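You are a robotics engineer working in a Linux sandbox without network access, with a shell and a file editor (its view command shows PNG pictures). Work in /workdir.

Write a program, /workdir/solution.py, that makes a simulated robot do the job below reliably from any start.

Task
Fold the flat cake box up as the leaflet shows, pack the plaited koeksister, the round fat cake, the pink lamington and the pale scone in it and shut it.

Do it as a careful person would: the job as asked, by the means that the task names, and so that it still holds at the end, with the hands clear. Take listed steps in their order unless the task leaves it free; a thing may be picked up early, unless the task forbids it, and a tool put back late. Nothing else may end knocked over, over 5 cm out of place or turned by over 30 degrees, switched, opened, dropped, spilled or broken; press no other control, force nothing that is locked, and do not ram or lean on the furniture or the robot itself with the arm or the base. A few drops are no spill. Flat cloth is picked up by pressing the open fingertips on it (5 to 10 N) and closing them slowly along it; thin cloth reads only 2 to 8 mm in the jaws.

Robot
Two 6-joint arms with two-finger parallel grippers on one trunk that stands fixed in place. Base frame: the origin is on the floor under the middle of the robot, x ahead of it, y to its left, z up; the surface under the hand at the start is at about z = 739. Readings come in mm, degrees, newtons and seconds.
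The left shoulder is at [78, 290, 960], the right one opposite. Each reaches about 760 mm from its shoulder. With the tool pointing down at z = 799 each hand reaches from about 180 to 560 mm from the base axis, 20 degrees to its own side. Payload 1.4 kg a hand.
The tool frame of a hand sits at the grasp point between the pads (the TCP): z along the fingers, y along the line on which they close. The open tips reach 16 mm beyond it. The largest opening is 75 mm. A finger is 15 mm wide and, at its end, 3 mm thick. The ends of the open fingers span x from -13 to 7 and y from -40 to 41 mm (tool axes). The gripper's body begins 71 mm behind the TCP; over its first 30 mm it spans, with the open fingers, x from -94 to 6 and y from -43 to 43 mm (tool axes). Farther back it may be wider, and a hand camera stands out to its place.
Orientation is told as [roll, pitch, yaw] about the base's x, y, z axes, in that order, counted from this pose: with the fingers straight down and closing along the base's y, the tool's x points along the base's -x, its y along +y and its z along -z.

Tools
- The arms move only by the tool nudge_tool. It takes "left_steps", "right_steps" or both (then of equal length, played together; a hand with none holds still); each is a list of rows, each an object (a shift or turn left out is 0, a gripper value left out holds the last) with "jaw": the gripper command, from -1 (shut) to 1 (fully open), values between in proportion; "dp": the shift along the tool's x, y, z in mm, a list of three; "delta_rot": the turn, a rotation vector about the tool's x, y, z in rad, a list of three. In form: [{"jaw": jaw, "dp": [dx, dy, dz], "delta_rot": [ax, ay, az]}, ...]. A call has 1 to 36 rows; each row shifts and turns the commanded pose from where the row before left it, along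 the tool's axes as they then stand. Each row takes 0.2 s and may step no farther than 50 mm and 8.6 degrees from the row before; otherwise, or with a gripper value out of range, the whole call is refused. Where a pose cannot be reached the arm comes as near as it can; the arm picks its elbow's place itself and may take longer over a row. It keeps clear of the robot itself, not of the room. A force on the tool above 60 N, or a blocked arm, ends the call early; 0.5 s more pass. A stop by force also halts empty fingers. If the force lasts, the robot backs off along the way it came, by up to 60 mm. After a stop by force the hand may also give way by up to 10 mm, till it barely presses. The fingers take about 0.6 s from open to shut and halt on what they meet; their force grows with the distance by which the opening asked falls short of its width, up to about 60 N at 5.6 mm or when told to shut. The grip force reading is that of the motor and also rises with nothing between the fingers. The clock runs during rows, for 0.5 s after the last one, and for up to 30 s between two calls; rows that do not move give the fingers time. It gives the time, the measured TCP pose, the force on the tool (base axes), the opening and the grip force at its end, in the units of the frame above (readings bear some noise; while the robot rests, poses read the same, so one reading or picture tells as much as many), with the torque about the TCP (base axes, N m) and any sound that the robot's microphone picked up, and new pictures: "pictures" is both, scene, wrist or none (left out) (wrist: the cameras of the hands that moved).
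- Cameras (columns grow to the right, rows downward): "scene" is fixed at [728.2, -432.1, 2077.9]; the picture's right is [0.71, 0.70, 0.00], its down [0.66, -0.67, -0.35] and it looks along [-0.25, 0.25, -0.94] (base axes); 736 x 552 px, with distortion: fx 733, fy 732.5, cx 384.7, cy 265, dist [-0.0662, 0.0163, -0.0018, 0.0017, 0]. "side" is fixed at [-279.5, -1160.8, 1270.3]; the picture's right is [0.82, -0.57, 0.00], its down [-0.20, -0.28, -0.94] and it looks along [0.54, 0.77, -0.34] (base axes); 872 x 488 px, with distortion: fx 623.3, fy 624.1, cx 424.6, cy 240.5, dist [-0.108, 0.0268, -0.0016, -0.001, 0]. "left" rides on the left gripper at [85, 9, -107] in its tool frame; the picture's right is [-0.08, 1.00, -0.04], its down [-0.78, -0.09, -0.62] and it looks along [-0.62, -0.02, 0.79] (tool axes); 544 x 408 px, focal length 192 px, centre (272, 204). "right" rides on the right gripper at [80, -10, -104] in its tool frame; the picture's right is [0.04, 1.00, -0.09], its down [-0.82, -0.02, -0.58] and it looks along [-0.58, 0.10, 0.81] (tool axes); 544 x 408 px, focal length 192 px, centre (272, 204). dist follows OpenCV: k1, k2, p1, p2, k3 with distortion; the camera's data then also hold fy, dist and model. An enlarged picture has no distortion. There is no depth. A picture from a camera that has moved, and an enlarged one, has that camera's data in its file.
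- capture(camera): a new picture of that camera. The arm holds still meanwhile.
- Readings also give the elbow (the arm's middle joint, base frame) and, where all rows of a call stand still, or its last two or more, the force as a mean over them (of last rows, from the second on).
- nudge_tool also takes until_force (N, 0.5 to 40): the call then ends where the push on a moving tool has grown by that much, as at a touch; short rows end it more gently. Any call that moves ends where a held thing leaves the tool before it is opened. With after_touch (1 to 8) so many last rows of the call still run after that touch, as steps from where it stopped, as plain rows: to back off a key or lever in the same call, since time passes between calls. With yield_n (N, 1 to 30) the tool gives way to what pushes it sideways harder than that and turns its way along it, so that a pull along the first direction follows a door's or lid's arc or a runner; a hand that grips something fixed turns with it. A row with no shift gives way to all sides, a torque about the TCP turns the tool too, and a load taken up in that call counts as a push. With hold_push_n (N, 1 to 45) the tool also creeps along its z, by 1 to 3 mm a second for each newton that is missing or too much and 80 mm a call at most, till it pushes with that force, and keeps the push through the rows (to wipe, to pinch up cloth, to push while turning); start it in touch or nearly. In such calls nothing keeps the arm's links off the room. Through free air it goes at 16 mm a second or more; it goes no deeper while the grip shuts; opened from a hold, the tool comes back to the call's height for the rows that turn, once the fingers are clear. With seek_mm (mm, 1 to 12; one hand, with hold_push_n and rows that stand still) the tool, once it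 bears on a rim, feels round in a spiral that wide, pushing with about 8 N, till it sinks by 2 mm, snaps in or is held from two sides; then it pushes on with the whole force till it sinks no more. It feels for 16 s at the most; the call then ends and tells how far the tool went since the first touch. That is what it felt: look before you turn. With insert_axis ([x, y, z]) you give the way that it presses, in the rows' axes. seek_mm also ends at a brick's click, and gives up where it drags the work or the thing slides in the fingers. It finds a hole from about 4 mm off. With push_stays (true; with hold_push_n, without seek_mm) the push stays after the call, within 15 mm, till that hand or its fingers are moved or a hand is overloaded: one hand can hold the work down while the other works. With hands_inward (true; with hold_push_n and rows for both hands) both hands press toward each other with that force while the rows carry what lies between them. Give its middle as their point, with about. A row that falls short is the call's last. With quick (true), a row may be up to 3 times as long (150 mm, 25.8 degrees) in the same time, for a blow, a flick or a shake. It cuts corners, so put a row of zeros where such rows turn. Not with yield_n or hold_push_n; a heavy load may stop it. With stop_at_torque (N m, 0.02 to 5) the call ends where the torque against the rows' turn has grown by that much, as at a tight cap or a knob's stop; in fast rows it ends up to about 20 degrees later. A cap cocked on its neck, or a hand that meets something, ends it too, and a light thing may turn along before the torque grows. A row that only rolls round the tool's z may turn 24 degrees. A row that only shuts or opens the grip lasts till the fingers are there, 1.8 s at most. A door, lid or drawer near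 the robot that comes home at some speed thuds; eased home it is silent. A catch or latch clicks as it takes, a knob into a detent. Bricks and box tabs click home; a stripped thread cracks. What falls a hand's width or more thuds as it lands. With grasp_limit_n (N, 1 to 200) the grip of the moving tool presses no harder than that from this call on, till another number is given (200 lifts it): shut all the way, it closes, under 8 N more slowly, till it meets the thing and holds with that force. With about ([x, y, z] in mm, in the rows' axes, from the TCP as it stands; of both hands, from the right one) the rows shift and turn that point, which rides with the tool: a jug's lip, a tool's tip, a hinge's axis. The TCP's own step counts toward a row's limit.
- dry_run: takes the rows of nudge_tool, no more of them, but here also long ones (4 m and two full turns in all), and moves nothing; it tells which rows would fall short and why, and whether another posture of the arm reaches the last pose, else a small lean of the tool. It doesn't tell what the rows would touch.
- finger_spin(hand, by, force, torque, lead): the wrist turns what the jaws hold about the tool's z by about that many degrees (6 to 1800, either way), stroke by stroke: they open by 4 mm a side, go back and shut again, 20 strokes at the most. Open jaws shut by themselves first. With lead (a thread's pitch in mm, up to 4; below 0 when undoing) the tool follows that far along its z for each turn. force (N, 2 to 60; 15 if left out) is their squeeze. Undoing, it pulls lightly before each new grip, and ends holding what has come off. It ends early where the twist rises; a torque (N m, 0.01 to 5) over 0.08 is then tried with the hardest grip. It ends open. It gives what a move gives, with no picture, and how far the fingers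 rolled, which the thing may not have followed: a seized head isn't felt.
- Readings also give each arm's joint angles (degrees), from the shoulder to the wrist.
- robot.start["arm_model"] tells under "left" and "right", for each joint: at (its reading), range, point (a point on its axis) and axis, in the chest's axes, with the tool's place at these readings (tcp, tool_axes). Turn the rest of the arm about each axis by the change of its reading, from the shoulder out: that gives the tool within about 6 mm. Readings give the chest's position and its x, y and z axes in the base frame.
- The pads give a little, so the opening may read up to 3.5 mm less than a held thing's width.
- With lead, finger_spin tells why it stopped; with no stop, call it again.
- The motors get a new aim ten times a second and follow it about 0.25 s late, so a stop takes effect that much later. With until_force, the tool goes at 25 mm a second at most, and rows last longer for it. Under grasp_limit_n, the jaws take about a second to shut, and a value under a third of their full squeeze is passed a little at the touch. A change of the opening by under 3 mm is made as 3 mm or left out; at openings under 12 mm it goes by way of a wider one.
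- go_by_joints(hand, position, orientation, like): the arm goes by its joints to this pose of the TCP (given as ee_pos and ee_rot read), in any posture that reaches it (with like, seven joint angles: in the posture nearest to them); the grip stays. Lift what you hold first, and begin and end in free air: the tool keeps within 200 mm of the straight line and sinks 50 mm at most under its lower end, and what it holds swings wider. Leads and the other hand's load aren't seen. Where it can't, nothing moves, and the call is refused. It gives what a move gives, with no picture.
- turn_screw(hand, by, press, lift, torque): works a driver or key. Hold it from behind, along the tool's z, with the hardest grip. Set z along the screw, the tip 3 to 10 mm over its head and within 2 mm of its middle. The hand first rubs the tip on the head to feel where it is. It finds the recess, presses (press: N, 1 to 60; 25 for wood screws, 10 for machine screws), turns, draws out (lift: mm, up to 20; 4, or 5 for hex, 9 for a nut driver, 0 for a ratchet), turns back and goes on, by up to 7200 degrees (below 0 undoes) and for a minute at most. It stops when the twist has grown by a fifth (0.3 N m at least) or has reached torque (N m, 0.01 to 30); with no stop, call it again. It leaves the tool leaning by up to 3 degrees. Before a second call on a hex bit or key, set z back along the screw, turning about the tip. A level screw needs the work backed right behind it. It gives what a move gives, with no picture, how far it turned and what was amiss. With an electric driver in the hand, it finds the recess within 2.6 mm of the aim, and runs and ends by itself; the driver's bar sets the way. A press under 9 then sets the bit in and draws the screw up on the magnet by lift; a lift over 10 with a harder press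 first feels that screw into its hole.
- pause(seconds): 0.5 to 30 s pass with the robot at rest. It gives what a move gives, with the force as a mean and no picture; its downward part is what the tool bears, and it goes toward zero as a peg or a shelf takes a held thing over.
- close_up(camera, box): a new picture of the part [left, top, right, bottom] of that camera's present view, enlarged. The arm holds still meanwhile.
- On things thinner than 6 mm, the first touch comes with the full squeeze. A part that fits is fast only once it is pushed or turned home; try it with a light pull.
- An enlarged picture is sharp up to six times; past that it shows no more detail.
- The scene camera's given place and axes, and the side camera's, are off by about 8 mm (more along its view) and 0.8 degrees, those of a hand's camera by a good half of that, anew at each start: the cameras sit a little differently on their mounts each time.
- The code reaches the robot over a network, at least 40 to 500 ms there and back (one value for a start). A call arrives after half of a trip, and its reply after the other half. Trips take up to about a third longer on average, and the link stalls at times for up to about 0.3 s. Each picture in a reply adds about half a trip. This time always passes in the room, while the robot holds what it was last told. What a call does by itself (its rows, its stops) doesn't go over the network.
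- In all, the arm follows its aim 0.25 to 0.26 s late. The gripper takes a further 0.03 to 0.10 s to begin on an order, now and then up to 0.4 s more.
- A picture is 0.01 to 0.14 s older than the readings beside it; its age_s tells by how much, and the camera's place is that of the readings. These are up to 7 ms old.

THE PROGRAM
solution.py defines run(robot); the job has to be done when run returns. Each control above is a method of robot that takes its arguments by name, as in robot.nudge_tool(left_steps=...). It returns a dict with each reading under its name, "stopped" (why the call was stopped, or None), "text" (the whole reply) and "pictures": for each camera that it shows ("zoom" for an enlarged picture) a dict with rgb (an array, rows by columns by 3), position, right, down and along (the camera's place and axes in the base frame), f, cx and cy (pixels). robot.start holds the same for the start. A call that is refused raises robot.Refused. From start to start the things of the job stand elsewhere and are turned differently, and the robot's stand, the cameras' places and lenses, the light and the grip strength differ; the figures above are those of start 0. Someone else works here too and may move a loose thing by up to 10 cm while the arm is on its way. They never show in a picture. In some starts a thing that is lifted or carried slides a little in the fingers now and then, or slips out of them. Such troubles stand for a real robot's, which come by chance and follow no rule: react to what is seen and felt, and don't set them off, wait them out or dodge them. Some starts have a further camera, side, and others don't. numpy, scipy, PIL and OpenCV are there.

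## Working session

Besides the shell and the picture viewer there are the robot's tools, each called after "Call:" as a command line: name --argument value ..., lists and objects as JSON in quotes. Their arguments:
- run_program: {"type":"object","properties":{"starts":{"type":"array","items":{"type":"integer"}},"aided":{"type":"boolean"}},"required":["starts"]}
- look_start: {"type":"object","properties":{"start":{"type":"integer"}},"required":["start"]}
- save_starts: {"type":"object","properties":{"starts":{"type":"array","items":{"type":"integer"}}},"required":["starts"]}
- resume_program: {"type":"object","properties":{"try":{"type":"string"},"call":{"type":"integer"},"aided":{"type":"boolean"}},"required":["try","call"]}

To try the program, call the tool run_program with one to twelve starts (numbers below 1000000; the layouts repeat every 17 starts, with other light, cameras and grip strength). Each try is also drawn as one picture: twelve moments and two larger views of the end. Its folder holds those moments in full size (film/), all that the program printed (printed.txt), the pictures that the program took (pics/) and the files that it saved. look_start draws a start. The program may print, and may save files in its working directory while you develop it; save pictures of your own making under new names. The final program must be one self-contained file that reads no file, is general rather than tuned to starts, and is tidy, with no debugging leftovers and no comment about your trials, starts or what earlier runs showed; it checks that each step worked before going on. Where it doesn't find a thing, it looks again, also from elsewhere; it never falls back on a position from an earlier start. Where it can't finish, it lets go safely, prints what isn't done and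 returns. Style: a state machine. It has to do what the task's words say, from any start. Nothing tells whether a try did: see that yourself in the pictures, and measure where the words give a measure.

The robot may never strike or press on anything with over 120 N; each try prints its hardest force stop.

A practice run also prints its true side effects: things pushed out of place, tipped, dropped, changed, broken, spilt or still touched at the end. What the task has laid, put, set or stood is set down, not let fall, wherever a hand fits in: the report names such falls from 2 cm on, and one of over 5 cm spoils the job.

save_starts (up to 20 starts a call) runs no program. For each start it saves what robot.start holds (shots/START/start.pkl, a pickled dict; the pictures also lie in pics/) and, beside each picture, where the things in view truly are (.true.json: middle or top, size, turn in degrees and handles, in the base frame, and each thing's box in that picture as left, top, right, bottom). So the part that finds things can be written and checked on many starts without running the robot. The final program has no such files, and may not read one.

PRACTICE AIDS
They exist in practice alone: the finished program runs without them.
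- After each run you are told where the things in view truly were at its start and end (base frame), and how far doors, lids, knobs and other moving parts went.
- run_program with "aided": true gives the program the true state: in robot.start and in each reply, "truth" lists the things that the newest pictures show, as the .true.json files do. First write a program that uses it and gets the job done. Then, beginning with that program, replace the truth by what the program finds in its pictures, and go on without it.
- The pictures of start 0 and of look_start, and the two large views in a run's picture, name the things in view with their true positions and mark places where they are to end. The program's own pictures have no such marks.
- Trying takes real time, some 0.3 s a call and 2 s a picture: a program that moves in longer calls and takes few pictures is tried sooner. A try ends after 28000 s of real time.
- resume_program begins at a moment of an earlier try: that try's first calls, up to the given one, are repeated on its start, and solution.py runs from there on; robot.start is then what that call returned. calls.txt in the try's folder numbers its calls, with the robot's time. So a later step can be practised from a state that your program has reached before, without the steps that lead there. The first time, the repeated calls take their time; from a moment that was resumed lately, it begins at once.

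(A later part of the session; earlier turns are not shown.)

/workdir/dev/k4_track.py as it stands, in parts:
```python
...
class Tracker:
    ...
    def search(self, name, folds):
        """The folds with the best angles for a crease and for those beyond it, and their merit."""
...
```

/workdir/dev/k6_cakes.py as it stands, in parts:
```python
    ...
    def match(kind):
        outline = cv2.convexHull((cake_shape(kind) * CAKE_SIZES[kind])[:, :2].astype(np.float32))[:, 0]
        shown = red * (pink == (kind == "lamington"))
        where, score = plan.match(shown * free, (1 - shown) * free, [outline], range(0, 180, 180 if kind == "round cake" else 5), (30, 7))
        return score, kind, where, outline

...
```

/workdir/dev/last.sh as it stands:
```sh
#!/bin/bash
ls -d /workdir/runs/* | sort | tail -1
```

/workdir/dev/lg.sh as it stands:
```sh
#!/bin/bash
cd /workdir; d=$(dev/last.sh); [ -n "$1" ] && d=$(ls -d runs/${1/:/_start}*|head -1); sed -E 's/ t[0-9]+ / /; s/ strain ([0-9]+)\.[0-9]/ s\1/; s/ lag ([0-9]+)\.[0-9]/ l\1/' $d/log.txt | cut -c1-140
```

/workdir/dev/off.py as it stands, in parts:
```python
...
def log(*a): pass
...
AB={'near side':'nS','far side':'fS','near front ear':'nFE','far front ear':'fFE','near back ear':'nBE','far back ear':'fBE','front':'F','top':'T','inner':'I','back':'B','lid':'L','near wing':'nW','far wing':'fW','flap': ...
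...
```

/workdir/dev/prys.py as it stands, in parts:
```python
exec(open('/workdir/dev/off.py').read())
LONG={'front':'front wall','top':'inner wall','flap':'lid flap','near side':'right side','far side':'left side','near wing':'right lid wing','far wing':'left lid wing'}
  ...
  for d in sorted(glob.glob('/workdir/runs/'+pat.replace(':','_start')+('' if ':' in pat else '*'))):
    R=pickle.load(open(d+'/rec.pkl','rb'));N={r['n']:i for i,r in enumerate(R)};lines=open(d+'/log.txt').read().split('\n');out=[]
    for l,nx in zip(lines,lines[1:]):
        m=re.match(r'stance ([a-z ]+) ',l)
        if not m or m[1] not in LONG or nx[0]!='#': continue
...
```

```bash
cd /workdir && cat dev/k5_fold.py
```

```text
# ---------------------------------------------------------------- folding card

INNER, MIDDLE, OUTER = -1, 0, 1
PITCHES = (0, 10, -10, 20, 30)
# For each crease: the places along it, and the pitches of the hand, from which to choose.
STANCES = {"near side": ((0, 25, -25), PITCHES), "far side": ((0, 25, -25), PITCHES), "flap": ((0, 25, -25), PITCHES),
           "near wing": ((-15, -30, 0), PITCHES), "far wing": ((15, 30, 0), PITCHES), "top": ((0,), (23,)),
           "inner": ((0, 25, -25), (20, 10, 30)), "front": ((0,), (23, 12, 0))}


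class Stance:
    """How a hand stands at a crease. The frame has x along the crease, y toward the panel's edge, z up from the table."""

    def __init__(self, frame, back, pitch):
        self.frame, self.axes = frame, attitude(back, pitch)
        self.tip = TIP + 5.5 * np.clip(pitch / 5, -1, 1) * X

    def step(self, y, z, roll, width=0.0, finger=MIDDLE, inward=0.0, down=0.0):
        """One fingertip at (y, z), the hand leaning inward by roll, and pushing inward and down with so many newtons."""
        part = self.tip + finger * width / 2 * self.axes[1]
        return Step(self.frame @ placed(turn(X, roll) @ self.axes, (0, y, z), part), width,
                    self.frame[:3, :3] @ (0, -inward, -down), part)

    def place(self, arm, finger):
        """Where one of the arm's fingertips is now, as (y, z)."""
        return apply(inv(self.frame) @ arm.pose, self.tip + finger * arm.width / 2 * self.axes[1])[1:]


def touch_down(hand):
    """The steps that bring a fingertip gently down on the card and press on it; hand(force) gives each."""
    return [above(hand(0), 5), *map(hand, (0, 0.1, 3, 20))]


class Hands:
    """The moves that fold card."""

    def __init__(self, rig, room, box):
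        self.rig, self.room, self.box = rig, room, box
        self.slick = False

    def crease_frame(self, name, along=0.0):
        _, point, axis, outline = PANELS[name]
        middle = point + axis * (along + axis[:2] @ ((outline.min(0) + outline.max(0)) / 2 - point[:2]))
        return self.box.pose @ pose(np.array([axis, cross(Z, axis), Z]).T, middle * (1, 1, 0))

    def edge(self, name):
        """How far out from its crease, and how high above it, a panel's free edge is."""
        last = {"top": "inner", "front": "top"}.get(name, name)
        _, point, axis, outline = PANELS[last]
        corner = outline[np.argmax(outline @ cross(Z, axis)[:2])]
        return apply(inv(self.crease_frame(name)) @ self.box.frames()[last], (*corner, CARD / 2))[1:] - (0, CARD / 2)

    def slope(self, name):
        return bearing(self.edge(name))

    def expect(self, name, angle):
        self.box.folds.update({"top": 0.35 * angle, "inner": 0.65 * angle} if name == "top" else {name: angle})

    def stance(self, arm, name, steps, choices=None, moving=None):
        """The easiest way for the arm to stand at a crease and take steps(stance)."""
        (places, pitches, backs), best = (*(choices or STANCES[name]), (180, 0))[:3], (-np.inf, None)
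        for (k, along), (m, pitch), back in itertools.product(enumerate(places), enumerate(pitches), backs):
            if best[0] < 14 - 1.5 * (k + m):
                stance = Stance(self.crease_frame(name, along), back, pitch)
                ease = self.room.ease(arm, steps(stance), moving or [n for n in PANELS if name in lineage(n)])
                best = max(best, (min(ease, 14) - 1.5 * (k + m) - 100 * (ease < 0), stance), key=lambda pair: pair[0])
        if best[0] < -50:
            raise OutOfReach("the %s hand can't get at the %s" % (arm.side, name))
        self.box.touched.append(name)
        log('stance',name,best[0],apply(inv(self.box.pose),best[1].frame[:3,3]),best[1].axes[:,0]*10)
        return best[1]

    def pry(self, arm, name, most=None):
        """Stand one fingertip on the card behind a crease, pinch the panel's edge with the other, and lever it up, if
        need be to a given angle at most. An edge that has slipped is taken with the fingertip's whole width, and by turns
        pinched harder, or, as slick pads need it, pinched less and pushed by the arm."""
        reach, height = self.edge(name)
        slipped = self.box.touched.count(name) if height < 6 else 0
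        self.slick |= slipped > 1
        squeeze, push = (22, 3) if slipped % 2 else (11, 7) if self.slick else (16 if height < 6 else 12, 3)
        top = 27.0 if slipped and name == "top" else 38.0
        inside = np.clip(67 - reach, 11, 16 if height < 6 else 45)
        wide = min(FULL_OPENING, inside + reach + 8)
        lean = -np.degrees(1.5 * CARD / (wide - 8))

        def hand(stance, width, roll, down=0.0, inward=0.0):
            return stance.step(-inside, 0 if down else CARD, roll, width, INNER, inward, down)

        stance = self.stance(arm, name, lambda s: [above(hand(s, wide, lean), height + 22), hand(s, wide, lean, 24),
                                                   hand(s, reach, top - 6, 22)], slipped and (STANCES[name][0], (0,)))
        top = min(top, top + arm.joints(hand(stance, reach, top, 22))[1] / 1.5)
        press = max([24] + [down for down in (28, 33) if height < 14 and self.room.ease(arm, [hand(stance, wide, lean, down)], PANELS) > 0])
        shut = inside * cosd(top) + np.hypot(reach, height) * cosd(most - top) if most else 0
        way = [(15, 70), (13, 40), (1, 20)] if name == "front" else [(0, height + 25)]
        way = [stance.step(out - inside, z, lean, wide, INNER) for out, z in way]
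        self.room.go(arm, way[0], grasp_limit_n=FULL_GRIP)
        self.rig.move(arm, way[1:] + touch_down(lambda down: hand(stance, wide, lean, down)), 20, rest=1)
        for _ in range(6):
            width = arm.width
            self.rig.move(arm, [hand(stance, width - 8, lean, *((press, push) if push > 3 else (21,)))], 20, shut, 3, grasp_limit_n=squeeze)
            if width - arm.width < 0.5 or arm.grip > 0.6 * squeeze:
                break
        slow = np.r_[np.arange(lean, 4, 0.5 if height < 6 else 2), np.arange(4, 20, 1.2)] if height < 14 else [4]
        self.rig.move(arm, [hand(stance, arm.width - inside * roll / 55, roll, np.interp(roll, (14, 38), (press, 22)), push)
                            for roll in (*slow, *np.arange(top, slow[-1], -3.5)[::-1])], 30, shut)
        self.rig.wait(3)
        inside = -stance.place(arm, INNER)[0]
        self.rig.move(arm, [hand(stance, arm.width + more, top - 1, 16 - more / 2) for more in (4, 8, 13)]
                      + [hand(stance, width, roll, 8) for width, roll in np.linspace((arm.width + 13, top), (FULL_OPENING, 20), 6)[1:]]
                      + [hand(stance, FULL_OPENING, 15), above(hand(stance, FULL_OPENING, 5), height + 32)], 20)
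        self.expect(name, 24 + 0.85 * np.degrees(np.arctan2(height, reach)))

    def take(self, arm, name, later):
        """Take a raised panel by its faces, in a stance that allows the later steps; gives that and the panel's angle."""
        reach, height = self.edge(name)
        now, length = np.degrees(np.arctan2(height, reach)), np.hypot(reach, height)
        first = min(max(now - 90, -22), now - 56)
        spread = length * sind(90 + first - now)

        def astride(stance):
            return [stance.step(reach + 11, height + 16, first / 3, reach + 18, OUTER),
                    stance.step(reach + 10, height - 6, first * 0.7, (reach + spread) / 2 + 18, OUTER),
                    stance.step(reach + 8 + (height - 4) * sind(first), max(4, 14 + spread * sind(first)), first, spread + 17, OUTER)]

        stance = self.stance(arm, name, lambda s: astride(s) + later(s))
        self.room.go(arm, astride(stance)[0], grasp_limit_n=FULL_GRIP)
        self.rig.move(arm, astride(stance)[1:], 15)
        self.rig.move(arm, [stance.step(-16 * sind(first), CARD / 2 + 16 * cosd(first), first)], 6, 0, 4, grasp_limit_n=40)
        return stance, first + 90

    def crease_inner(self, arm, angle=128.0):
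        """Take the raised inner wall by its faces, and fold it over while its crease is pressed on the table."""
        def hand(stance, fold, down=0.0):
            return stance.step(16 * cosd(fold), CARD / 2 + 16 * sind(fold), fold - 90, down=down)

        stance, now = self.take(arm, "inner", lambda s: [hand(s, 68, 16), hand(s, angle - 4, 16)])
        self.rig.move(arm, [hand(stance, fold, 16) for fold in np.linspace(now, angle, 12)], 20, rest=1)
        self.rig.wait(4)
        self.rig.move(arm, [hand(stance, fold, 16) for fold in np.linspace(angle, 80, 6)] + [hand(stance, 80)], 20)
        self.rig.move(arm, [hand(stance, 80)] * 3 + [withdrawn(hand(stance, 80), 55)], opening=40)
        self.box.folds.update(top=8.0, inner=0.57 * angle)

    def flatten(self, arm, name, angle, hold=0):
        """Stand one fingertip on the card, and push a standing panel over toward it with the other."""
        reach, height = self.edge(name)
        inside, top = min(67 - reach, 1.12 * np.hypot(reach, height)), 35.0
        first = np.clip(np.degrees(np.arctan2(height, reach)) - 65, -2, 15)

        def hand(stance, width, roll, down=0.0, inward=0.0):
            return stance.step(-inside, 0 if down else CARD, roll, width, INNER, inward, down)

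        def pushed(stance, fold):
            roll = np.clip(fold - 72, first, top)
            slant = 90 + roll - fold
            touch = np.hypot(reach, height) * sind(slant) if slant > 0 else inside * sind(roll) * np.tan(np.radians(slant))
            return hand(stance, min(FULL_OPENING, inside * cosd(roll) + touch + 1.5), roll, 24, roll / 9)

        stance = self.stance(arm, name, lambda s: [above(hand(s, FULL_OPENING, first), 62), hand(s, 20, top - 7, 24)])
        top = min(top, top + arm.joints(pushed(stance, angle))[1] / 1.5)
        self.room.go(arm, above(hand(stance, FULL_OPENING, first), height + 14), grasp_limit_n=FULL_GRIP)
        self.rig.move(arm, touch_down(lambda down: hand(stance, FULL_OPENING, first, down)), 20)
        folds = np.arange(angle, np.degrees(np.arctan2(height, reach)) - 10, -7)[::-1]
        for part in np.array_split(folds, 3):
            self.rig.move(arm, [pushed(stance, fold) for fold in part], 30, grasp_limit_n=15)
        if hold:
            self.rig.wait(hold)
        inside = -stance.place(arm, INNER)[0]
        self.rig.move(arm, [hand(stance, width, top - 3, 12) for width in np.linspace(arm.width, FULL_OPENING, 4)[1:]]
                      + [hand(stance, FULL_OPENING, 18, 4), hand(stance, FULL_OPENING, 12), above(hand(stance, FULL_OPENING, 8), 62)], 20)
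        self.expect(name, 0.57 * angle)

    def swing_ear(self, arm, name, angle, hold=0):
        """Take a standing ear by its faces and turn it in, while the other hand keeps the box from turning along."""
        side, _, _, outline = PANELS[name]
        corner = np.sign(outline[0])
        sense, now = corner[0] * corner[1], self.box.folds[name]
        hinge = self.box.pose @ pose(turn(PANELS[side][2], min(self.box.folds[side] - 90, -1)), np.r_[corner * (SIDE_X, EAR_Y), 0])

        def hand(fold, yaw=None):
            axes = attitude(180 + sense * ((fold if yaw is None else yaw) - 90))
            return Step(hinge @ placed(axes, 39 * heading(90 * corner[1] + sense * fold) + 34 * Z), 50)

        last = 0.59 * angle
        first = next((fold for fold in np.arange(max(now, -15), 90, 5) if arm.joints(hand(fold))[1] > 4), now)
        unpin = self.pin(self.rig.other(arm), (52, 174), [(188, 0, 50)], 2 * SHUT)
        self.room.go(arm, above(hand(now, yaw=first), 34), grasp_limit_n=FULL_GRIP)
        self.rig.move(arm, [hand(now, yaw=first), hand(first)])
        self.rig.move(arm, [], opening=0, rest=4, grasp_limit_n=45)
        for part in np.array_split(np.linspace(first, angle, 21), 3):
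            self.rig.move(arm, [above(hand(fold), -3) for fold in part], opening=0)
        self.rig.wait(hold)
        self.rig.move(arm, [above(hand(fold), -3) for fold in np.linspace(angle, last, 9)[1:]], opening=0)
        self.rig.move(arm, [hand(last)] * 3 + [above(hand(last), 34)], opening=36)
        self.expect(name, 0.58 * angle)
        self.rig.move(self.rig.other(arm), unpin, 15)

    def tuck(self, arm):
        """Push the front wall upright with one fingertip and the inner wall down with the other, and shut the jaws on the
        doubled wall; gives the steps that hold it upright, let it go and leave it."""
        def scoop(stance, front, off=2.5, back=0.0):
            y, z = turn(Z, front)[:2, :2] @ (38, -off) + back * heading(32)[:2]
            return stance.step(y, z, np.interp(front, (50, 90), (-58, -50)), FULL_OPENING, OUTER)

        now = self.box.folds["front"]
        stance = self.stance(arm, "front", lambda s: [scoop(s, now, 10, 32), scoop(s, 90), s.step(-3.4, 22, 0, 9), s.step(8, 80, -20, 50)],
                             ((-50, -40), (37, 30, 22)))
        self.room.go(arm, scoop(stance, now, 10, 32), grasp_limit_n=FULL_GRIP)
        self.rig.guide(arm, [scoop(stance, now, 10, 16), scoop(stance, now, 9)]
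                       + [scoop(stance, front) for front in (*np.linspace(now, 94, 5)[1:], 94)]
                       + [stance.step(*row, OUTER) for row in ((-1, 40, -50, 52), (0, 34, -44, 46), (1, 27, -35, 42),
                                                               (1.5, 21, -24, 37), (1.5, 18, -16, 29))], 44)
        self.rig.move(arm, [stance.step(-7, 18, -9, down=6)], 4, rest=3, grasp_limit_n=12)
        z = stance.place(arm, MIDDLE)[1]
        if arm.width > 35 or z > 38:
            raise Trouble("the inner wall doesn't go down")
        return [stance.step(-3.4, z, 0), stance.step(-3.4, z, 0, 50), stance.step(8, 80, -20, 50)]

    def press_ridge(self, arm, look):
        """Press on the doubled wall's ridge till both tabs click into their slots. The other hand holds the wall by turns
        loosely, which lets the top crease give, and snugly, which keeps the tabs over the slots."""
        def steps(angles, x):
            tip = TIP + SHUT / 2 * np.sign(angles[2]) * Y
            step = Step(self.box.pose @ placed(attitude(*angles), (x, WALL_Y - 3.5, HEIGHT + 1), tip), SHUT)
            return [above(step, height) for height in (30, 16, 9, 4, 0)] + [step._replace(force=-down * Z) for down in (10, 18, 24, 29)]

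        def hold(opening, rest=4):
            self.rig.move(holder, [], opening=opening, rest=rest)

        def press():
            self.rig.guide(arm, way[2:5])
            with contextlib.suppress(GaveWay):
                for step in way[5:]:
                    self.rig.move(arm, [step], 10, rest=3)
                    if self.rig.clicks >= clicks + 2 or apply(inv(self.box.pose) @ arm.pose, TIP)[2] < HEIGHT - 10:
                        break
                hold(loose, 10)
            self.rig.move(arm, [Step(arm.pose), way[1]], 15, SHUT)

        holder, clicks = self.rig.other(arm), self.rig.clicks
        loose, thickness = min(holder.width + 8, 17.5), min(holder.width, 9.2)
        hold(loose)
        self.rig.move(holder, [], rest=2, grasp_limit_n=FULL_GRIP)
        look()
        attitudes = (-120, 12, -15), (-130, 16, -28), (-140, 16, -34), (110, -12, 0), (125, -12, 0)
        way = max(itertools.starmap(steps, itertools.product(attitudes, (45, 62))),
                  key=lambda way: min(10, self.room.ease(arm, way[::4], PANELS)))
        log('ridge',self.room.ease(arm, way[::4], PANELS),apply(inv(self.box.pose)@way[4].pose,TIP),way[0].pose[:3,0]*10)
        self.room.go(arm, way[0], grasp_limit_n=FULL_GRIP)
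        self.rig.move(arm, way[1:2], 10)
        for opening in (loose, *(thickness + more for more in (0.4, -0.4, 1.0, 0))):
            hold(opening)
            press()
            if self.rig.clicks >= clicks + 2:
                break
        self.rig.move(arm, way[:1])
        return self.rig.clicks > clicks

    def pin(self, arm, point, attitudes, opening=FULL_OPENING):
        """Hold the box on the table by pressing the fingertips on flat card; gives the steps that let it go again."""
        def steps(angles):
            step = Step(self.box.pose @ placed(attitude(*angles), (*point, CARD), TIP + 5.5 * X), opening, -14 * Z)
            return [withdrawn(above(step, 8), 72), above(step, 8), above(step, -1), step]

        way = max(map(steps, attitudes), key=lambda way: self.room.ease(arm, way))
        log('pin',self.room.ease(arm, way))
        self.room.go(arm, way[0], grasp_limit_n=FULL_GRIP)
        self.rig.move(arm, way[1:], 15)
        return way[2::-1]

    def roll_in(self, tucker, presser, look):
        """Roll the inner wall over the ears and lock it; look() sees where that has shifted the box to."""
        unpin = self.pin(presser, (30, -36), itertools.product((-90,), (28, 22, 32)), 40)
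        upright, loose, away = self.tuck(tucker)
        self.rig.move(presser, unpin, 15)
        self.rig.move(tucker, [upright], 6, rest=2, grasp_limit_n=30)
        self.rig.guide(tucker, [upright] * 2)
        self.box.folds.update(front=90.0, top=55.0, inner=120.0)
        locked = self.press_ridge(presser, look)
        self.box.folds.update(zip(("front", "top", "inner"), (90.0, 86.0, 94.0) if locked else (52.0, 33.0, 87.0)))
        self.rig.move(tucker, [loose] * 3 + [away])

    def on_lid(self, crease, panel, along, off, **folds):
        """The place (y, z) by a crease of a point that is so far along a panel of the lid, and off its outer face."""
        frame = inv(self.crease_frame(crease)) @ self.box.pose @ panel_poses({**self.box.folds, **folds})[panel]
        return apply(frame, (0, PANELS[panel][1][1] - along, -off))[1:]

    def raise_lid(self, arm, crease=112.0, angle=78.0):
        """Take the raised flap by its faces, crease it, and swing the lid and the back wall up by it."""
        def hand(stance, swing, flap, down=0.0):
            return stance.step(*self.on_lid("flap", "flap", 16, -CARD / 2, back=swing, flap=flap), swing + flap - 90, down=down)

        stance, now = self.take(arm, "flap", lambda s: [hand(s, 0, crease), hand(s, angle, 52)])
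        self.rig.move(arm, [hand(stance, 0, flap, 4) for flap in np.linspace(now, crease, 6)], 20, rest=1)
        self.rig.wait(4)
        self.rig.move(arm, [hand(stance, 0, flap) for flap in np.linspace(crease, 66, 5)], 20)
        for part in np.array_split(np.linspace(0, angle, 12), 3):
            self.rig.move(arm, [hand(stance, swing, max(52, 64 - swing)) for swing in part])
        self.rig.wait(4)
        last = 0.52 * angle
        self.rig.move(arm, [hand(stance, swing, 56) for swing in np.linspace(angle, last, 6)])
        self.rig.move(arm, [hand(stance, last, 62)] * 3 + [withdrawn(hand(stance, last, 62), 50)], opening=50)
        self.box.folds.update(back=28.0, flap=57.0)

    def pin_front(self, arm):
        """Hold the box on the table, clear of the flap's way: one fingertip finds the doubled wall's face, the other presses
        on its ridge. Gives the steps that let it go again."""
        def hand(stance, y, z, down=0.0):
            return stance.step(y, HEIGHT + z, -68, 18, INNER, down=down)

        way = (25, 16), (4, 10), (-7, 10), (-7, CARD), (-7, CARD, 8)
        stance = self.stance(arm, "front", lambda s: [hand(s, *place) for place in way], ((0,), (20, 10, 30)))
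        self.room.go(arm, hand(stance, *way[0]), grasp_limit_n=FULL_GRIP)
        self.rig.guide(arm, [hand(stance, *place) for place in way[1:3]])
        self.rig.move(arm, [hand(stance, *place) for place in way[3:]], 10)
        if stance.place(arm, INNER)[1] < HEIGHT - 7:
            raise Trouble("the fingertip isn't on the front wall")
        return [hand(stance, *place) for place in ((-7, CARD), (-2, 10), (40, 15))]

    def lid_fork(self, stance, lid, along=68, back=90, off=0.0):
        """The step with one fingertip behind the back wall and the other on the lid."""
        low = self.on_lid("back", "back", 34.5, -CARD / 2, back=back)
        y, z = self.on_lid("back", "lid", along, 0, back=back, lid=lid) - low
        return stance.step(low[0] + off, low[1], -min(76, bearing((-y, z))), FULL_OPENING, OUTER)

    def lower_lid(self, arm, angle=68.0):
        """Push the lid up with one fingertip and the back wall upright with the other, and only then roll the lid down."""
        def push(stance, back, lid, along, width=SHUT, off=0.0):
            back, lid = np.maximum(now, (back, lid))
            return stance.step(*self.on_lid("back", "lid", along, off, back=back, lid=lid), -66, width, INNER)

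        def steps(stance):
            if now[1] < 25:
                way = [withdrawn(push(stance, 0, 0, 105, off=22), 45), push(stance, 0, 0, 105, off=22)] + [push(stance, *row) for row in (
                    (0, 0, 100), (50, 3, 95), (60, 15, 88, 40), (65, 30, 78, 75), (72, 40, 68, 75), (82, 36, 62, 75))]
            else:
                way = ([fork(stance, first, back=58, off=off) for off in (55, 35, 22, 10)]
                       + [fork(stance, first, back=back) for back in (58, 66, 74, 82)])
            return way + [fork(stance, lid) for lid in (*np.linspace(first, angle, 6), angle)]

        fork = functools.partial(self.lid_fork, along=62)
        now = self.box.folds["back"], self.box.folds["lid"]
        first = np.clip(now[1] - 4, 32, 48)
        stance = self.stance(arm, "back", lambda s: steps(s)[1::2], ((0,), (30, 20, 40)))
        way = steps(stance)
        self.room.go(arm, way[0], grasp_limit_n=FULL_GRIP)
        self.rig.move(arm, way[1:2], 20)
        self.rig.guide(arm, way[2:], 45)
        self.box.folds.update(back=89.0, lid=angle - 3)
        return stance

    def roll_lid(self, arm, stance, lids):
        self.rig.guide(arm, [self.lid_fork(stance, lid) for lid in lids], 45)
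        self.box.folds.update(back=89.0, lid=lids[-1], flap=180.0 - lids[-1])

    def press_home(self, arm, stance, now):
        """Roll the lid right down, hold it there for the creases to set, and leave it."""
        self.roll_lid(arm, stance, np.arange(93, now, -2.8)[::-1])
        self.rig.wait(4)
        self.rig.move(arm, [Step(shifted(arm.pose, up * (Z - 0.4 * self.box.pose[:3, 1]))) for up in (0, 5, 15, 40)], 12)

    def press_again(self, arm):
        """Press down a lid whose flap is in."""
        now = min(88, self.box.folds["back"] + self.box.folds["lid"] - 92)
        stance = self.stance(arm, "back", lambda s: [withdrawn(self.lid_fork(s, now), 50), self.lid_fork(s, 93)], ((0,), (30, 20, 40)))
        self.room.go(arm, withdrawn(self.lid_fork(stance, now), 50), grasp_limit_n=FULL_GRIP)
        self.rig.guide(arm, [withdrawn(self.lid_fork(stance, now), distance) for distance in (15, 5, 0)])
        self.press_home(arm, stance, now)

    def tuck_flap(self, arm, slack):
        """Push the flap in with one fingertip and the lid down with the other, till the flap is behind the front wall; where it
        lands on that wall, push it in deeper. The lid can give way backward by slack. Gives the steps that leave it."""
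        def fork(stance, y, z):
            return stance.step(y, z, -40, 32, OUTER)

        start = self.on_lid("front", "flap", 27, 0)
        stance = self.stance(arm, "front", lambda s: [fork(s, *start + (20, 24)), fork(s, -20, 58)], ((0,), (20, 30, 40)), PANELS)
        self.room.go(arm, fork(stance, *start + (20, 24)), grasp_limit_n=FULL_GRIP)
        way = [start + (5, 6), *np.linspace(start, (-18 - slack, 87), 5)[1:-1]]
        for y in np.array([-18, -24, -30]) - slack:
            self.rig.guide(arm, [fork(stance, *place) for place in (*way, (y, 87), (y, 81), (y + 0.5, 73), (y + 2, 65), (y + 4, 58))], 45)
            if stance.place(arm, OUTER)[1] < 64.5:
                return [fork(stance, *place) for place in ((y + 9, 58), (-3, 58), (5, 60), (35, 75))]
            way = [(y + 2, 75), (y, 87)]
        raise Trouble("the flap doesn't go in")

    def slide(self, arm, name, to):
        """Take a standing wall by its faces and slide the box to a pose."""
        angle = self.box.folds[name]
        held = np.clip(angle, 85, 90)

        def steps(stance):
            hold, carried = (stance.step(-3.4 if name == "front" else 36 * cosd(fold), 38 * sind(angle), held - 90, 44)
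                             for fold in (angle, held))
            way = [Step(blend(self.box.pose, to, s) @ inv(self.box.pose) @ carried.pose, 44) for s in (0.33, 0.67, 1)]
            return [above(hold, 45), hold, *way, above(way[-1], 45)]

        way = steps(self.stance(arm, name, steps, ((0, -30, 30), (20, 10, 30, 0, -10))))
        self.room.go(arm, way[0], grasp_limit_n=FULL_GRIP)
        self.rig.move(arm, way[1:2], 15)
        self.rig.move(arm, [], opening=0, rest=4, grasp_limit_n=14 if name == "front" else 40)
        self.rig.move(arm, way[2:-1], 12, 0, rest=2)
        self.rig.move(arm, way[-2:-1] * 3 + way[-1:], opening=44)
        self.box.pose = to
```

```bash
cd /workdir && cat runs/075_start104/printed.txt; dev/lg.sh 075:104 | awk '/== learn_left/{f=1} f' | head -60
```

```text
Trouble in standing the sides up: the right arm can't reach [ 462. -333.  775.]
Trouble in standing the sides up: the right hand can't get at the far side
Trouble in standing the sides up: the right hand can't get at the far side
Trouble in standing the sides up: the right hand can't get at the far side
Trouble in standing the sides up: the right hand can't get at the far side
Trouble in standing the sides up: the right hand can't get at the far side
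Not done: standing the sides up; turning the ears in; locking the front wall; folding the lid's wings; folding the flap and raising the back wall; packing the cakes; putting the tray back; shutting the lid; seating the lid
```

```bash
cd /workdir && cat dev/k6_cakes.py
```

```text
# ---------------------------------------------------------------- the cakes

# A cake's frame lies under its middle, with x along its length.
Cake = namedtuple("Cake", "kind pose size")
CAKE_SIZES = {"round cake": (51.0, 51.0, 27.5), "lamington": (44.0, 44.0, 27.0), "koeksister": (86.0, 30.0, 21.0)}
# The seats leave room along the walls for the lid's wings and flap.
CAKE_SEATS = (("round cake", (35, -38, 0)), ("round cake", (-35, -38, 0)), ("lamington", (37, 25, 0)), ("koeksister", (-30, 21, -45)))
PAD = np.array([-4.0, 0.0, 8.0])
SOFT_GRIP = 3.0


def cake_shape(kind):
    """Points on the surface of a cake of unit size."""
    around = np.array([heading(angle)[:2] for angle in range(0, 360, 15)])
    squareness, rings = {"round cake": (2, ((0, 0.85), (0.3, 1), (0.6, 0.95), (0.85, 0.7), (1, 0.3))),
                         "lamington": (9, ((0, 1), (0.9, 1), (1, 0.9))),
                         "koeksister": (2.6, ((0, 0.7), (0.5, 1), (1, 0.7)))}[kind]
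    around = around / np.linalg.norm(around, squareness, axis=1, keepdims=True) / 2
    return np.concatenate([lifted(around * width, z) for z, width in rings])


def redness(rgb, palette, light):
    """From 0 to 1, by how much each pixel is redder than card would be; all the cakes are."""
    excess = rgb[..., 0] + 6 - (rgb[..., 1] + 6) * np.exp(palette.card[0])
    return np.clip((excess / light - 0.02) / 0.12, 0, 1).astype(np.float32)


def find_cakes(view, kinds, floor, low, high, blocks):
    """Those of the cakes that show between two corners of the table, beside the blocks."""
    plan, eye = Plan(view, floor + 14, low, high, 1.5), view.pose[:3, 3]
    free = plan.shown.astype(np.uint8)
    for block in blocks:
        corners = cast(apply(block.pose, list(itertools.product((-1, 1), repeat=3)) * (block.half + 1)), eye, floor + 14)
        cv2.fillPoly(free, [cv2.convexHull(((corners - plan.points[0, 0]) / plan.cell)[:, 1::-1].round().astype(np.int32))], 0)
    red = redness(plan.rgb, view.palette, np.median(plan.rgb[plan.shown, 1]))
    pink = plan.tint[..., 1] > view.palette.card[1] + 0.15

    def match(kind):
        outline = cv2.convexHull((cake_shape(kind) * CAKE_SIZES[kind])[:, :2].astype(np.float32))[:, 0]
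        shown = red * (pink == (kind == "lamington"))
        where, score = plan.match(shown * free, (1 - shown) * free, [outline], range(0, 180, 180 if kind == "round cake" else 5), (30, 7))
        return score, kind, where, outline

    cakes, kinds = [], list(kinds)
    while kinds:
        score, kind, where, outline = max(map(match, set(kinds)), key=lambda found: found[0])
        log('  ',kind[0],where[:2,3].round().astype(int),score*10)
        if score < 0.35:
            break
        kinds.remove(kind)
        free[within(1.1 * outline, apply(inv(where), plan.points.reshape(-1, 3))).reshape(free.shape)] = 0
        where[:3, 3] = *cast(where[None, :3, 3], eye, floor + CAKE_SIZES[kind][2] / 2)[0, :2], floor
        cakes.append(Cake(kind, where, np.array(CAKE_SIZES[kind])))
    return cakes


def cake_shift(view, cake):
    """How far from its supposed place a cake shows, or None where it doesn't show close by."""
    red = redness(cv2.GaussianBlur(view.rgb, (0, 0), 1.0), view.palette, np.median(view.rgb[..., 1]))
    surface = apply(cake.pose, cake_shape(cake.kind) * cake.size)
    rim = surface[cv2.convexHull(view.project(surface).astype(np.float32), returnPoints=False).ravel()]
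    rim = np.concatenate([np.linspace(a, b, int(np.linalg.norm(a - b) / 3) + 1, False) for a, b in zip(rim, np.roll(rim, 1, 0))])

    def contrast(shift):
        inner, outer = (view.project(rim.mean(0) + shift + np.multiply.outer(scales, rim - rim.mean(0)))
                        for scales in ((0.6, 0.8, 0.92), (1.08, 1.2)))
        return view.sample(inner, red).mean() - view.sample(outer, red).mean()

    best = max((np.array([x, y, 0.0]) for x, y in itertools.product(range(-16, 17, 2), repeat=2)), key=contrast)
    log('  shift',best,contrast(best)*10)
    return best if contrast(best) > 0.25 and np.linalg.norm(best) < 13 else None


def cake_block(cake):
    return Block(shifted(cake.pose, cake.size[2] / 2 * Z), cake.size * ((0.44, 0.44, 0.5) if cake.kind == "round cake" else 0.5))


class Packer:
    """The moves that pack cakes."""

    def __init__(self, rig, room):
        self.rig, self.room = rig, room

    def worth(self, arm, steps, without=()):
        """How well the arm can take these steps, its fingers keeping clear of cakes and walls too; below 0 it can't."""
        ease = self.room.ease(arm, steps, without)
        if ease < 0:
            return -np.inf
        fingers = hand_balls(steps[0].opening, arm.mount)[:2 * len(FINGER_BALLS)]
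        room = block_gap(np.c_[apply(steps[0].pose, fingers[:, :3]), fingers[:, 3]], self.room.blocks(("tray", "bottom", *without)))
        return 10 + min(ease, 10) + 2 * min(room, 5)

    @staticmethod
    def aloft(arm, hold):
        """Where the arm lifts a cake to from a hold, high enough to pass over the box's walls."""
        return Step(shifted(hold.pose, 70 * Z + 12 * unit((ARM_FOOT[arm.side] - hold.pose[:3, 3]) * (1, 1, 0))))

    def holds(self, arm, cake, spare):
        """For each pitch and roll of the hand, the worth of its best hold on a cake, and that hold."""
        along, home = bearing(cake.pose[:, 0]), bearing(ARM_FOOT[arm.side] - cake.pose[:3, 3])
        backs = {"round cake": home + np.arange(-60, 61, 20), "lamington": along + np.arange(0, 360, 90),
                 "koeksister": along + np.array([0, 180])}[cake.kind]
        best = {}
        rolls = (-22, -11, 0, 11, 22) if cake.kind == "lamington" else (-12, -6, 0, 6, 12)
        for pitch, roll, back in itertools.product((5, 15, 25, 34), rolls, backs):
            opening = min(FULL_OPENING, cake.size[1] + spare + abs(roll) / 4)
            T = placed(attitude(back, pitch, roll), cake.pose[:3, 3] + 0.45 * cake.size[2] * Z, PAD)
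            step = above(Step(T, opening), max(0, cake.pose[2, 3] + 3 - apply(T, tip_corners(opening))[:, 2].min()))
            stretch = max(0, 56 - arm.joints(step)[0][2])
            worth = (self.worth(arm, [step, above(step, 50), self.aloft(arm, step)])
                     - abs(roll) / 4 - abs(pitch - 20) / 10 - stretch / 3)
            if stretch < 14 and worth > best.get((pitch, roll), (0, None))[0]:
                best[pitch, roll] = (worth, step)
        return best

    def plan(self, arm, cake, seat):
        """The holds in which the arm takes a cake and sets it down on a seat, or None."""
        surface = apply(seat, cake_shape(cake.kind) * cake.size)
        if block_gap(np.c_[surface, np.zeros(len(surface))], list(self.room.fixtures.values())) < -5:
            return None
        takes = self.holds(arm, cake, 20)
        puts = self.holds(arm, cake._replace(pose=seat), 9) if takes else {}
        pairs = [(takes[a][0] + puts[b][0] - tilt / 2, takes[a][1], above(puts[b][1], cake.size[0] / 3 * sind(tilt)))
                 for a, b in itertools.product(takes, puts) for tilt in [np.hypot(*np.subtract(a, b))] if tilt < 23]
        log('plan',cake.kind,len(takes),len(puts),max([p[0] for p in pairs],default=0.0))
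        return max(pairs, key=lambda pair: pair[0])[1:] if pairs else None

    def carry(self, arm, cake, take, put):
        """Look at a cake again from just above it, take it softly, and set it down."""
        self.room.go(arm, above(take, 45), rest=1, grasp_limit_n=FULL_GRIP)
        shift = cake_shift(self.rig.look(arm.side), cake)
        if shift is None:
            raise Trouble("the %s isn't where it was" % cake.kind)
        take = Step(shifted(take.pose, shift / 2), take.opening)
        self.rig.move(arm, [above(take, 25), take], 12)
        sink = abs(take.pose[2, 1]) * (take.opening - cake.size[1] - 6) / 2
        self.rig.move(arm, [above(take, -sink)._replace(opening=cake.size[1] + 11)], 2)
        self.grip_softly(arm, cake)
        try:
            self.rig.move(arm, [above(take, 4), above(take, 12), above(take, 50), self.aloft(arm, take)], 10, 0)
            self.check_hold(arm, cake)
            self.room.go(arm, self.aloft(arm, put), 24)
        except Trouble:
            if arm.width > cake.size[1] / 2 and gap(arm.pose, take.pose)[0] < 85:
                self.set_down(arm, take)
            raise
        self.check_hold(arm, cake)
        self.set_down(arm, put)

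    @staticmethod
    def check_hold(arm, cake):
        if arm.width < cake.size[1] / 2:
            raise Trouble("the %s isn't in the fingers" % cake.kind)

    def grip_softly(self, arm, cake):
        """Shut the jaws on a cake with a force that doesn't dent it; where they barely hold it, shut them anew."""
        self.rig.move(arm, [], opening=0, rest=11, grasp_limit_n=SOFT_GRIP)
        if arm.grip < SOFT_GRIP / 3:
            self.rig.move(arm, [], opening=arm.width + 8, rest=3)
            self.rig.move(arm, [], opening=0, rest=14)
        self.check_hold(arm, cake)

    def set_down(self, arm, hold):
        self.rig.move(arm, [above(hold, 50), above(hold, 12), hold], 10, 0)
        self.rig.move(arm, [hold] * 4 + [above(hold, 50), self.aloft(arm, hold)], 12, min(FULL_OPENING, arm.width + 13))

    def shift_tray(self, arm, to):
        """Take the tray by its rim and slide it to a pose."""
        tray = self.room.fixtures["tray"]
        ways = []
        for point, normal in zip(*outline_samples(rectangle(2 * tray.half[:2] - 12), 38)):
            for back, pitch, roll, opening in itertools.product((90, -90), (0, 15, 30), (-20, -10, 0, 10, 20), (24, 44)):
                T = placed(attitude(bearing(normal) + back, pitch, roll), (*point, TRAY_FLOOR + pitch / 12))
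                way = [Step(blend(tray.pose, to, s) @ T, opening) for s in (0, 0.5, 1)]
                lever = cross(apply(tray.pose, T[:3, 3]) - tray.pose[:3, 3], unit(to[:3, 3] - tray.pose[:3, 3]))[2]
                worth = self.worth(arm, way[::2] + [above(step, 45) for step in way[::2]])
                ways.append((worth - abs(lever) / 12 - pitch / 8 + opening * (0.15 - abs(roll) / 100), way))
        worth, way = max(ways, key=lambda pair: pair[0])
        log('tray',worth,way[0].pose[:3,3],way[0].pose[:3,2]*10)
        if worth < -10:
            raise Trouble("the %s hand can't get at the tray" % arm.side)
        self.room.go(arm, above(way[0], 45), grasp_limit_n=FULL_GRIP)
        self.rig.move(arm, [way[0], way[0]._replace(force=-1.5 * Z)], 12)
        self.rig.move(arm, [], opening=0, rest=5, grasp_limit_n=20)
        if arm.width < 1.5:
            raise Trouble("the tray's rim isn't in the fingers")
        self.rig.move(arm, way[1:], 8, 0, rest=2)
        self.rig.move(arm, [Step(arm.pose)], opening=0)
        self.rig.move(arm, [Step(arm.pose)] * 3 + [above(Step(arm.pose), 45)], 12, 24)
        self.room.fixtures["tray"] = tray._replace(pose=to)
```

```bash
cd /workdir && dev/lg.sh 075:104 | tail -62
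```

```text
#28 r[14 268 70] F[0 -1 1] w75 rim 325 322
#30 r[-22 164 134] F[1 2 1] w75 rim 261 266
fit right [1.4 2.3 1.4 1.1 0.8 0.3 2.8 2.2 1.3 0.8 1.6 1.6] 2
#32 r[-152 173 189] F[-1 1 -1] w75
#33 l[-19 519 192] F[-3 5 -3] w75 rim 356 359
blank [ 451.7 -336.   743.9] 19.8
#35 l[14 266 136] F[-3 5 -1] w75 rim 258 263
#37 l[-23 162 71] F[-1 2 1] w75 rim 284 287 tips [-258.6  -96.5  300.9  -94.1]
#40 l[51 371 135] F[0 -2 -1] w75 rim 242 248
#42 l[118 231 72] F[1 2 1] w75 rim 167 172
#44 l[117 230 133] F[-2 3 0] w75 rim 279 283
#46 l[-24 163 69] F[-7 14 2] w75 rim 228 232
#48 l[51 369 134] F[-1 -1 -1] w75 rim 291 296
#50 l[80 128 137] F[0 3 0] w75 rim 298 300
#52 l[153 333 133] F[-10 8 -2] w75 rim 288 293
#54 l[52 371 68] F[3 0 0] w75 rim 263 266
fit left [0.4 0.9 2.1 0.8 2.  1.8 2.7 1.  0.8 1.1] 1
#56 l[-2 511 192] F[0 2 -4] w75 rim 356 359
blank [ 451.7 -336.   743.9] 19.8
stance near side 14.0 [-86.5   0.    0. ] [10. -0.  0.]
#58 r[-94 -2 20] F[-1 1 0] w75
#59 r[-96 -3 -1] F[3 1 23] w74
#60 r[-92 -1 -2] F[-3 0 22] w63 g17 |438,-337 y20
#61 r[-89 1 15] F[-1 2 25] w60 g12 |492,-328 y18 nS38
#62 (r w60 g12)
#63 r[-96 -2 38] F[5 -2 0] w73 |486,-318 y20 nS17
#64 r[-203 171 188] F[3 0 1] w73
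stance near side 12.5 [-86.5   0.    0. ] [ 9.8 -0.  -1.7]
#68 r[-94 -6 38] F[-1 1 1] w73
#69 r[-99 -4 -2] F[3 1 22] w73
#70 r[-91 -5 -1] F[-3 2 25] w62 g10 |483,-319 y20
#71 r[-87 -3 15] F[-7 0 25] w54 g8 |536,-312 y18 nS57
#72 (r w54 g8)
TROUBLE the right arm can't reach [ 462. -333.  775.]
#73 l[-119 518 192] F[1 1 1] w75 (r w54 g8)
#74 r[-62 -1 39] F[-8 2 -1] w75 |540,-309 y17 nS30
#75 r[-61 -3 38] F[13 -4 -1] w75
#76 r[-198 176 262] F[2 0 2] w75
stance near side 2.1 [-86.5   0.    0. ] [-9.8  0.   1.7]
#83 r[-92 -7 46] F[-1 0 0] w75
#84 r[-93 -7 -2] F[2 1 23] w75
#85 r[-86 -6 -1] F[-3 0 24] w64 g8 |535,-312 y17
#86 r[-87 -5 13] F[-8 -1 17] w44 g8 |572,-308 y14 nS68
#87 (r w40 g12) |577,-307 y13 nS64
#88 r[-113 -2 62] F[5 0 -1] w75 |578,-313 y13 nS35
#89 r[-290 -22 189] F[1 -1 1] w75
TROUBLE the right hand can't get at the far side
#96 l[-204 516 192] F[0 -1 1] w75
#97 r[-290 -22 189] F[1 0 0] w75
TROUBLE the right hand can't get at the far side
#101 l[-204 516 192] F[0 0 0] w75
#102 r[-290 -22 189] F[0 1 0] w75
TROUBLE the right hand can't get at the far side
#106 l[-204 516 192] F[-1 -1 0] w75
#107 r[-290 -22 189] F[1 0 0] w75
TROUBLE the right hand can't get at the far side
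#111 l[-204 516 192] F[0 0 0] w75
#112 r[-290 -22 189] F[0 0 0] w75
TROUBLE the right hand can't get at the far side
#116 l[-204 516 192] F[-1 0 0] w75
#117 r[-290 -22 189] F[0 0 1] w75
== end 117 cpu 37.3
```

```bash
cd /workdir && cat dev/prys.py; cat > dev/slides.py <<'E'
"""box displacement during each pry of a side: slides.py RUN..."""
exec(open('/workdir/dev/off.py').read())
import re
for run in sys.argv[1:]:
  for d in sorted(glob.glob(f'/workdir/runs/{run}_start*')):
    if not os.path.exists(d+'/log.txt'): continue
    out=[];pos=None;cur=None
    for l in open(d+'/log.txt'):
        if l.startswith('stance') or l.startswith('==') or l.startswith('place'):
            if cur and cur[1] is not None and not cur[2]:
                dd=pos-cur[1]
                if np.hypot(*dd[:2])>9: out.append(f'{cur[0]}{dd.astype(int).tolist()}')
            slide=l.startswith('stance') and last.startswith('place')
            cur=(AB[re.match(r'stance ([a-z ]+) ',l)[1]],pos,slide) if l.startswith('stance') else None
        m=re.search(r'\|(-?\d+),(-?\d+) y(-?\d+)',l)
        if m:
            pos=np.array(list(map(float,m.groups())))
            if cur and cur[1] is None: cur=(cur[0],pos,cur[2])
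        last=l
    print(d.split('/')[-1],' '.join(out).replace(', ',','))
E
python3 dev/slides.py 070 074 075
```

```text
exec(open('/workdir/dev/off.py').read())
LONG={'front':'front wall','top':'inner wall','flap':'lid flap','near side':'right side','far side':'left side','near wing':'right lid wing','far wing':'left lid wing'}
def vec(r,k): return np.array(eval([l for l in r['text'].split('\n') if l.startswith(k+':')][0].split(':')[1]))
for pat in sys.argv[1:]:
  for d in sorted(glob.glob('/workdir/runs/'+pat.replace(':','_start')+('' if ':' in pat else '*'))):
    R=pickle.load(open(d+'/rec.pkl','rb'));N={r['n']:i for i,r in enumerate(R)};lines=open(d+'/log.txt').read().split('\n');out=[]
    for l,nx in zip(lines,lines[1:]):
        m=re.match(r'stance ([a-z ]+) ',l)
        if not m or m[1] not in LONG or nx[0]!='#': continue
        i=N[int(nx.split()[0][1:])];key='flat cake box '+LONG[m[1]]
        fold=lambda r:r['truth'].get(key,{'now':0})['now']
        if fold(R[i])>3: continue
        j=next((k for k in range(i,min(i+12,len(R)-1)) if R[k]['tool']=='pause'),None)
        if j is None: continue
        B=tbox(R[i]['truth']['flat cake box']);ax=B[:3,:3]@PANELS[m[1]][2];s=AB[m[1]]
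        for r in(R[i+1],R[j-2]):
            a=r['arms']['right'];F=vec(r,'right_wrist_force');M=vec(r,'right_moment')*1000-cross(a['pose'][:3,:3]@TIP,F)
            z=a['pose'][:3,2];roll=np.degrees(np.arctan2(z@cross(Z,ax),-z[2]))
            s+=f" {(M@ax/F[2])/a['width']+0.5:.2f}/{roll:.1f}"
        out.append(s+f" >{fold(R[j+1]):.0f}")
    print(d[14:],' | '.join(out[:8]))
070_start1 F[-13,0,-1]
070_start10 nS[10,-2,-1] T[-1,-13,-1] F[6,-15,1] F[4,-12,1] F[7,-24,1] F[2,-9,1] F[2,-10,1] F[9,-32,1] F[3,-10,1] F[5,-19,1] F[4,-11,0] F[5,-15,0] F[4,-10,0] F[4,-10,0] F[4,-10,0] F[5,-16,1] F[3,-10,1]
070_start11 fS[-10,1,1] fS[-9,1,0] fS[-9,-2,0] F[0,-27,1] F[-10,-1,-1] Fl[1,9,0]
070_start13 Fl[0,10,0]
070_start2 fS[-13,0,0] fS[-12,1,-2] fS[-17,-1,0] fS[-9,-1,1] F[-9,1,0]
070_start3 fS[-11,-1,-1] fS[-11,-1,1] F[-10,3,0]
070_start4 F[-10,0,0]
070_start5 F[7,-19,0] F[14,-15,4] F[-11,1,0]
070_start6 nS[22,-6,-1] nS[16,-3,-1] nS[9,-2,0] nS[24,-2,0] nS[20,-2,0] fS[-9,1,0] fS[-14,1,0] fS[-9,2,0] nS[14,-2,0] T[-1,-13,0] T[-5,-18,-1] T[-9,-17,-2] F[-1,-50,-2] F[1,-12,0] F[2,-9,0] F[5,-15,1] F[2,-9,0] F[4,-13,1] F[6,-15,1] F[5,-15,1]
070_start7 nS[10,1,1] I[2,-10,-1] F[-9,-2,-1]
070_start8 fS[-9,-1,1] fS[-11,-1,0] F[-11,1,1]
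070_start9 T[-3,-9,-1] I[12,5,-1] F[-11,2,0] nW[9,1,0]
074_start10 nS[9,1,0] nS[9,-1,0] nS[9,-2,0] fS[-12,2,0] T[-3,-16,0] I[10,3,-1] F[-10,-1,0] Fl[0,10,0] F[13,25,6] F[-84,116,7]
074_start1020 
074_start14 
074_start15 fS[-10,-2,1] fS[-13,0,-1]
074_start16 nS[10,-4,-1] fS[-11,-2,0] F[12,-53,0] F[9,-27,3] F[-9,-3,0] nW[14,-1,0]
074_start3 fS[-12,-2,1] fS[-13,-2,0] F[-11,1,0] Fl[2,10,0]
074_start4321 fS[-9,-1,1] fS[-14,-2,0] Fl[2,15,0] F[-3,35,11]
074_start55555 fS[-12,0,0] fS[-10,-1,0] fS[-15,-1,0] fS[-14,-1,0] fS[-15,-2,0] fS[-13,-1,0] fS[-18,-2,0] fS[-18,-2,1] fS[-16,-3,0] fS[-19,-1,0] fS[-21,-3,1] fS[-20,-2,0] fS[-22,-4,1] fS[-20,-3,0] fS[-19,-2,0] fS[-21,-2,0] fS[-21,-3,1]
074_start6 nS[23,-5,-1] nS[12,-2,0] nS[19,-2,-1] nS[24,-1,0] nS[19,-1,0] fS[-10,-1,0] fS[-10,2,-1] T[0,-13,0] T[0,-15,0] F[6,-46,0] F[3,-28,1] F[5,-9,1] F[-3,-9,-4] fW[9,-1,0] nW[23,-4,0] nW[35,-3,3] nW[18,-1,-1] nW[11,-4,0] B[23,33,13] F[5,54,-5] F[3,38,9]
074_start7 I[4,-12,1] F[0,17,3] B[0,26,3]
075_start102 fS[-9,-1,0] I[-1,-11,0]
075_start103 fS[-12,0,0] I[10,3,-1] F[-9,-2,0]
075_start104 nS[46,18,0] nS[54,9,-3] nS[38,-4,-4]
075_start107 I[1,-17,0] F[-9,-1,0]
075_start108 nS[12,-2,-1] nS[15,-2,-1] nS[12,1,0] fS[-10,-1,0] fS[-13,-2,0] fS[8,-5,2] I[10,4,0] F[3,-22,1] F[9,-25,2] fW[-11,3,-2] nW[13,2,2]
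075_start109 nS[17,3,-1] nS[10,-1,0] fS[-12,1,0] fS[16,-4,4] T[-3,-12,-1] I[17,7,0] F[-43,137,-3]
075_start114 fS[-12,-2,0] fS[-11,3,-3] Fl[0,11,0] F[-1,10,1]
075_start118 nS[15,-4,0] nS[27,-10,-1] nS[31,-1,-1] nS[27,-1,-1] nS[26,4,0] fS[-15,1,0] F[5,-16,0] F[1,-10,-1] fW[-14,3,-3] nW[45,-2,-1] nW[33,1,0] nW[25,-3,-1] nW[19,-4,1] B[-4,10,0] F[-121,245,-58]
075_start55555 fS[-10,-1,0] fS[-13,0,0] fS[-15,-1,-1] fS[-16,-1,0] fS[-23,1,0] fS[-14,-2,1] fS[-11,2,-3] T[0,-11,0] F[0,-10,-1] F[-9,-1,0] fW[-12,1,-2] fW[-16,1,-1] nW[13,1,0] F[-3,14,3] F[-1,10,1]
```

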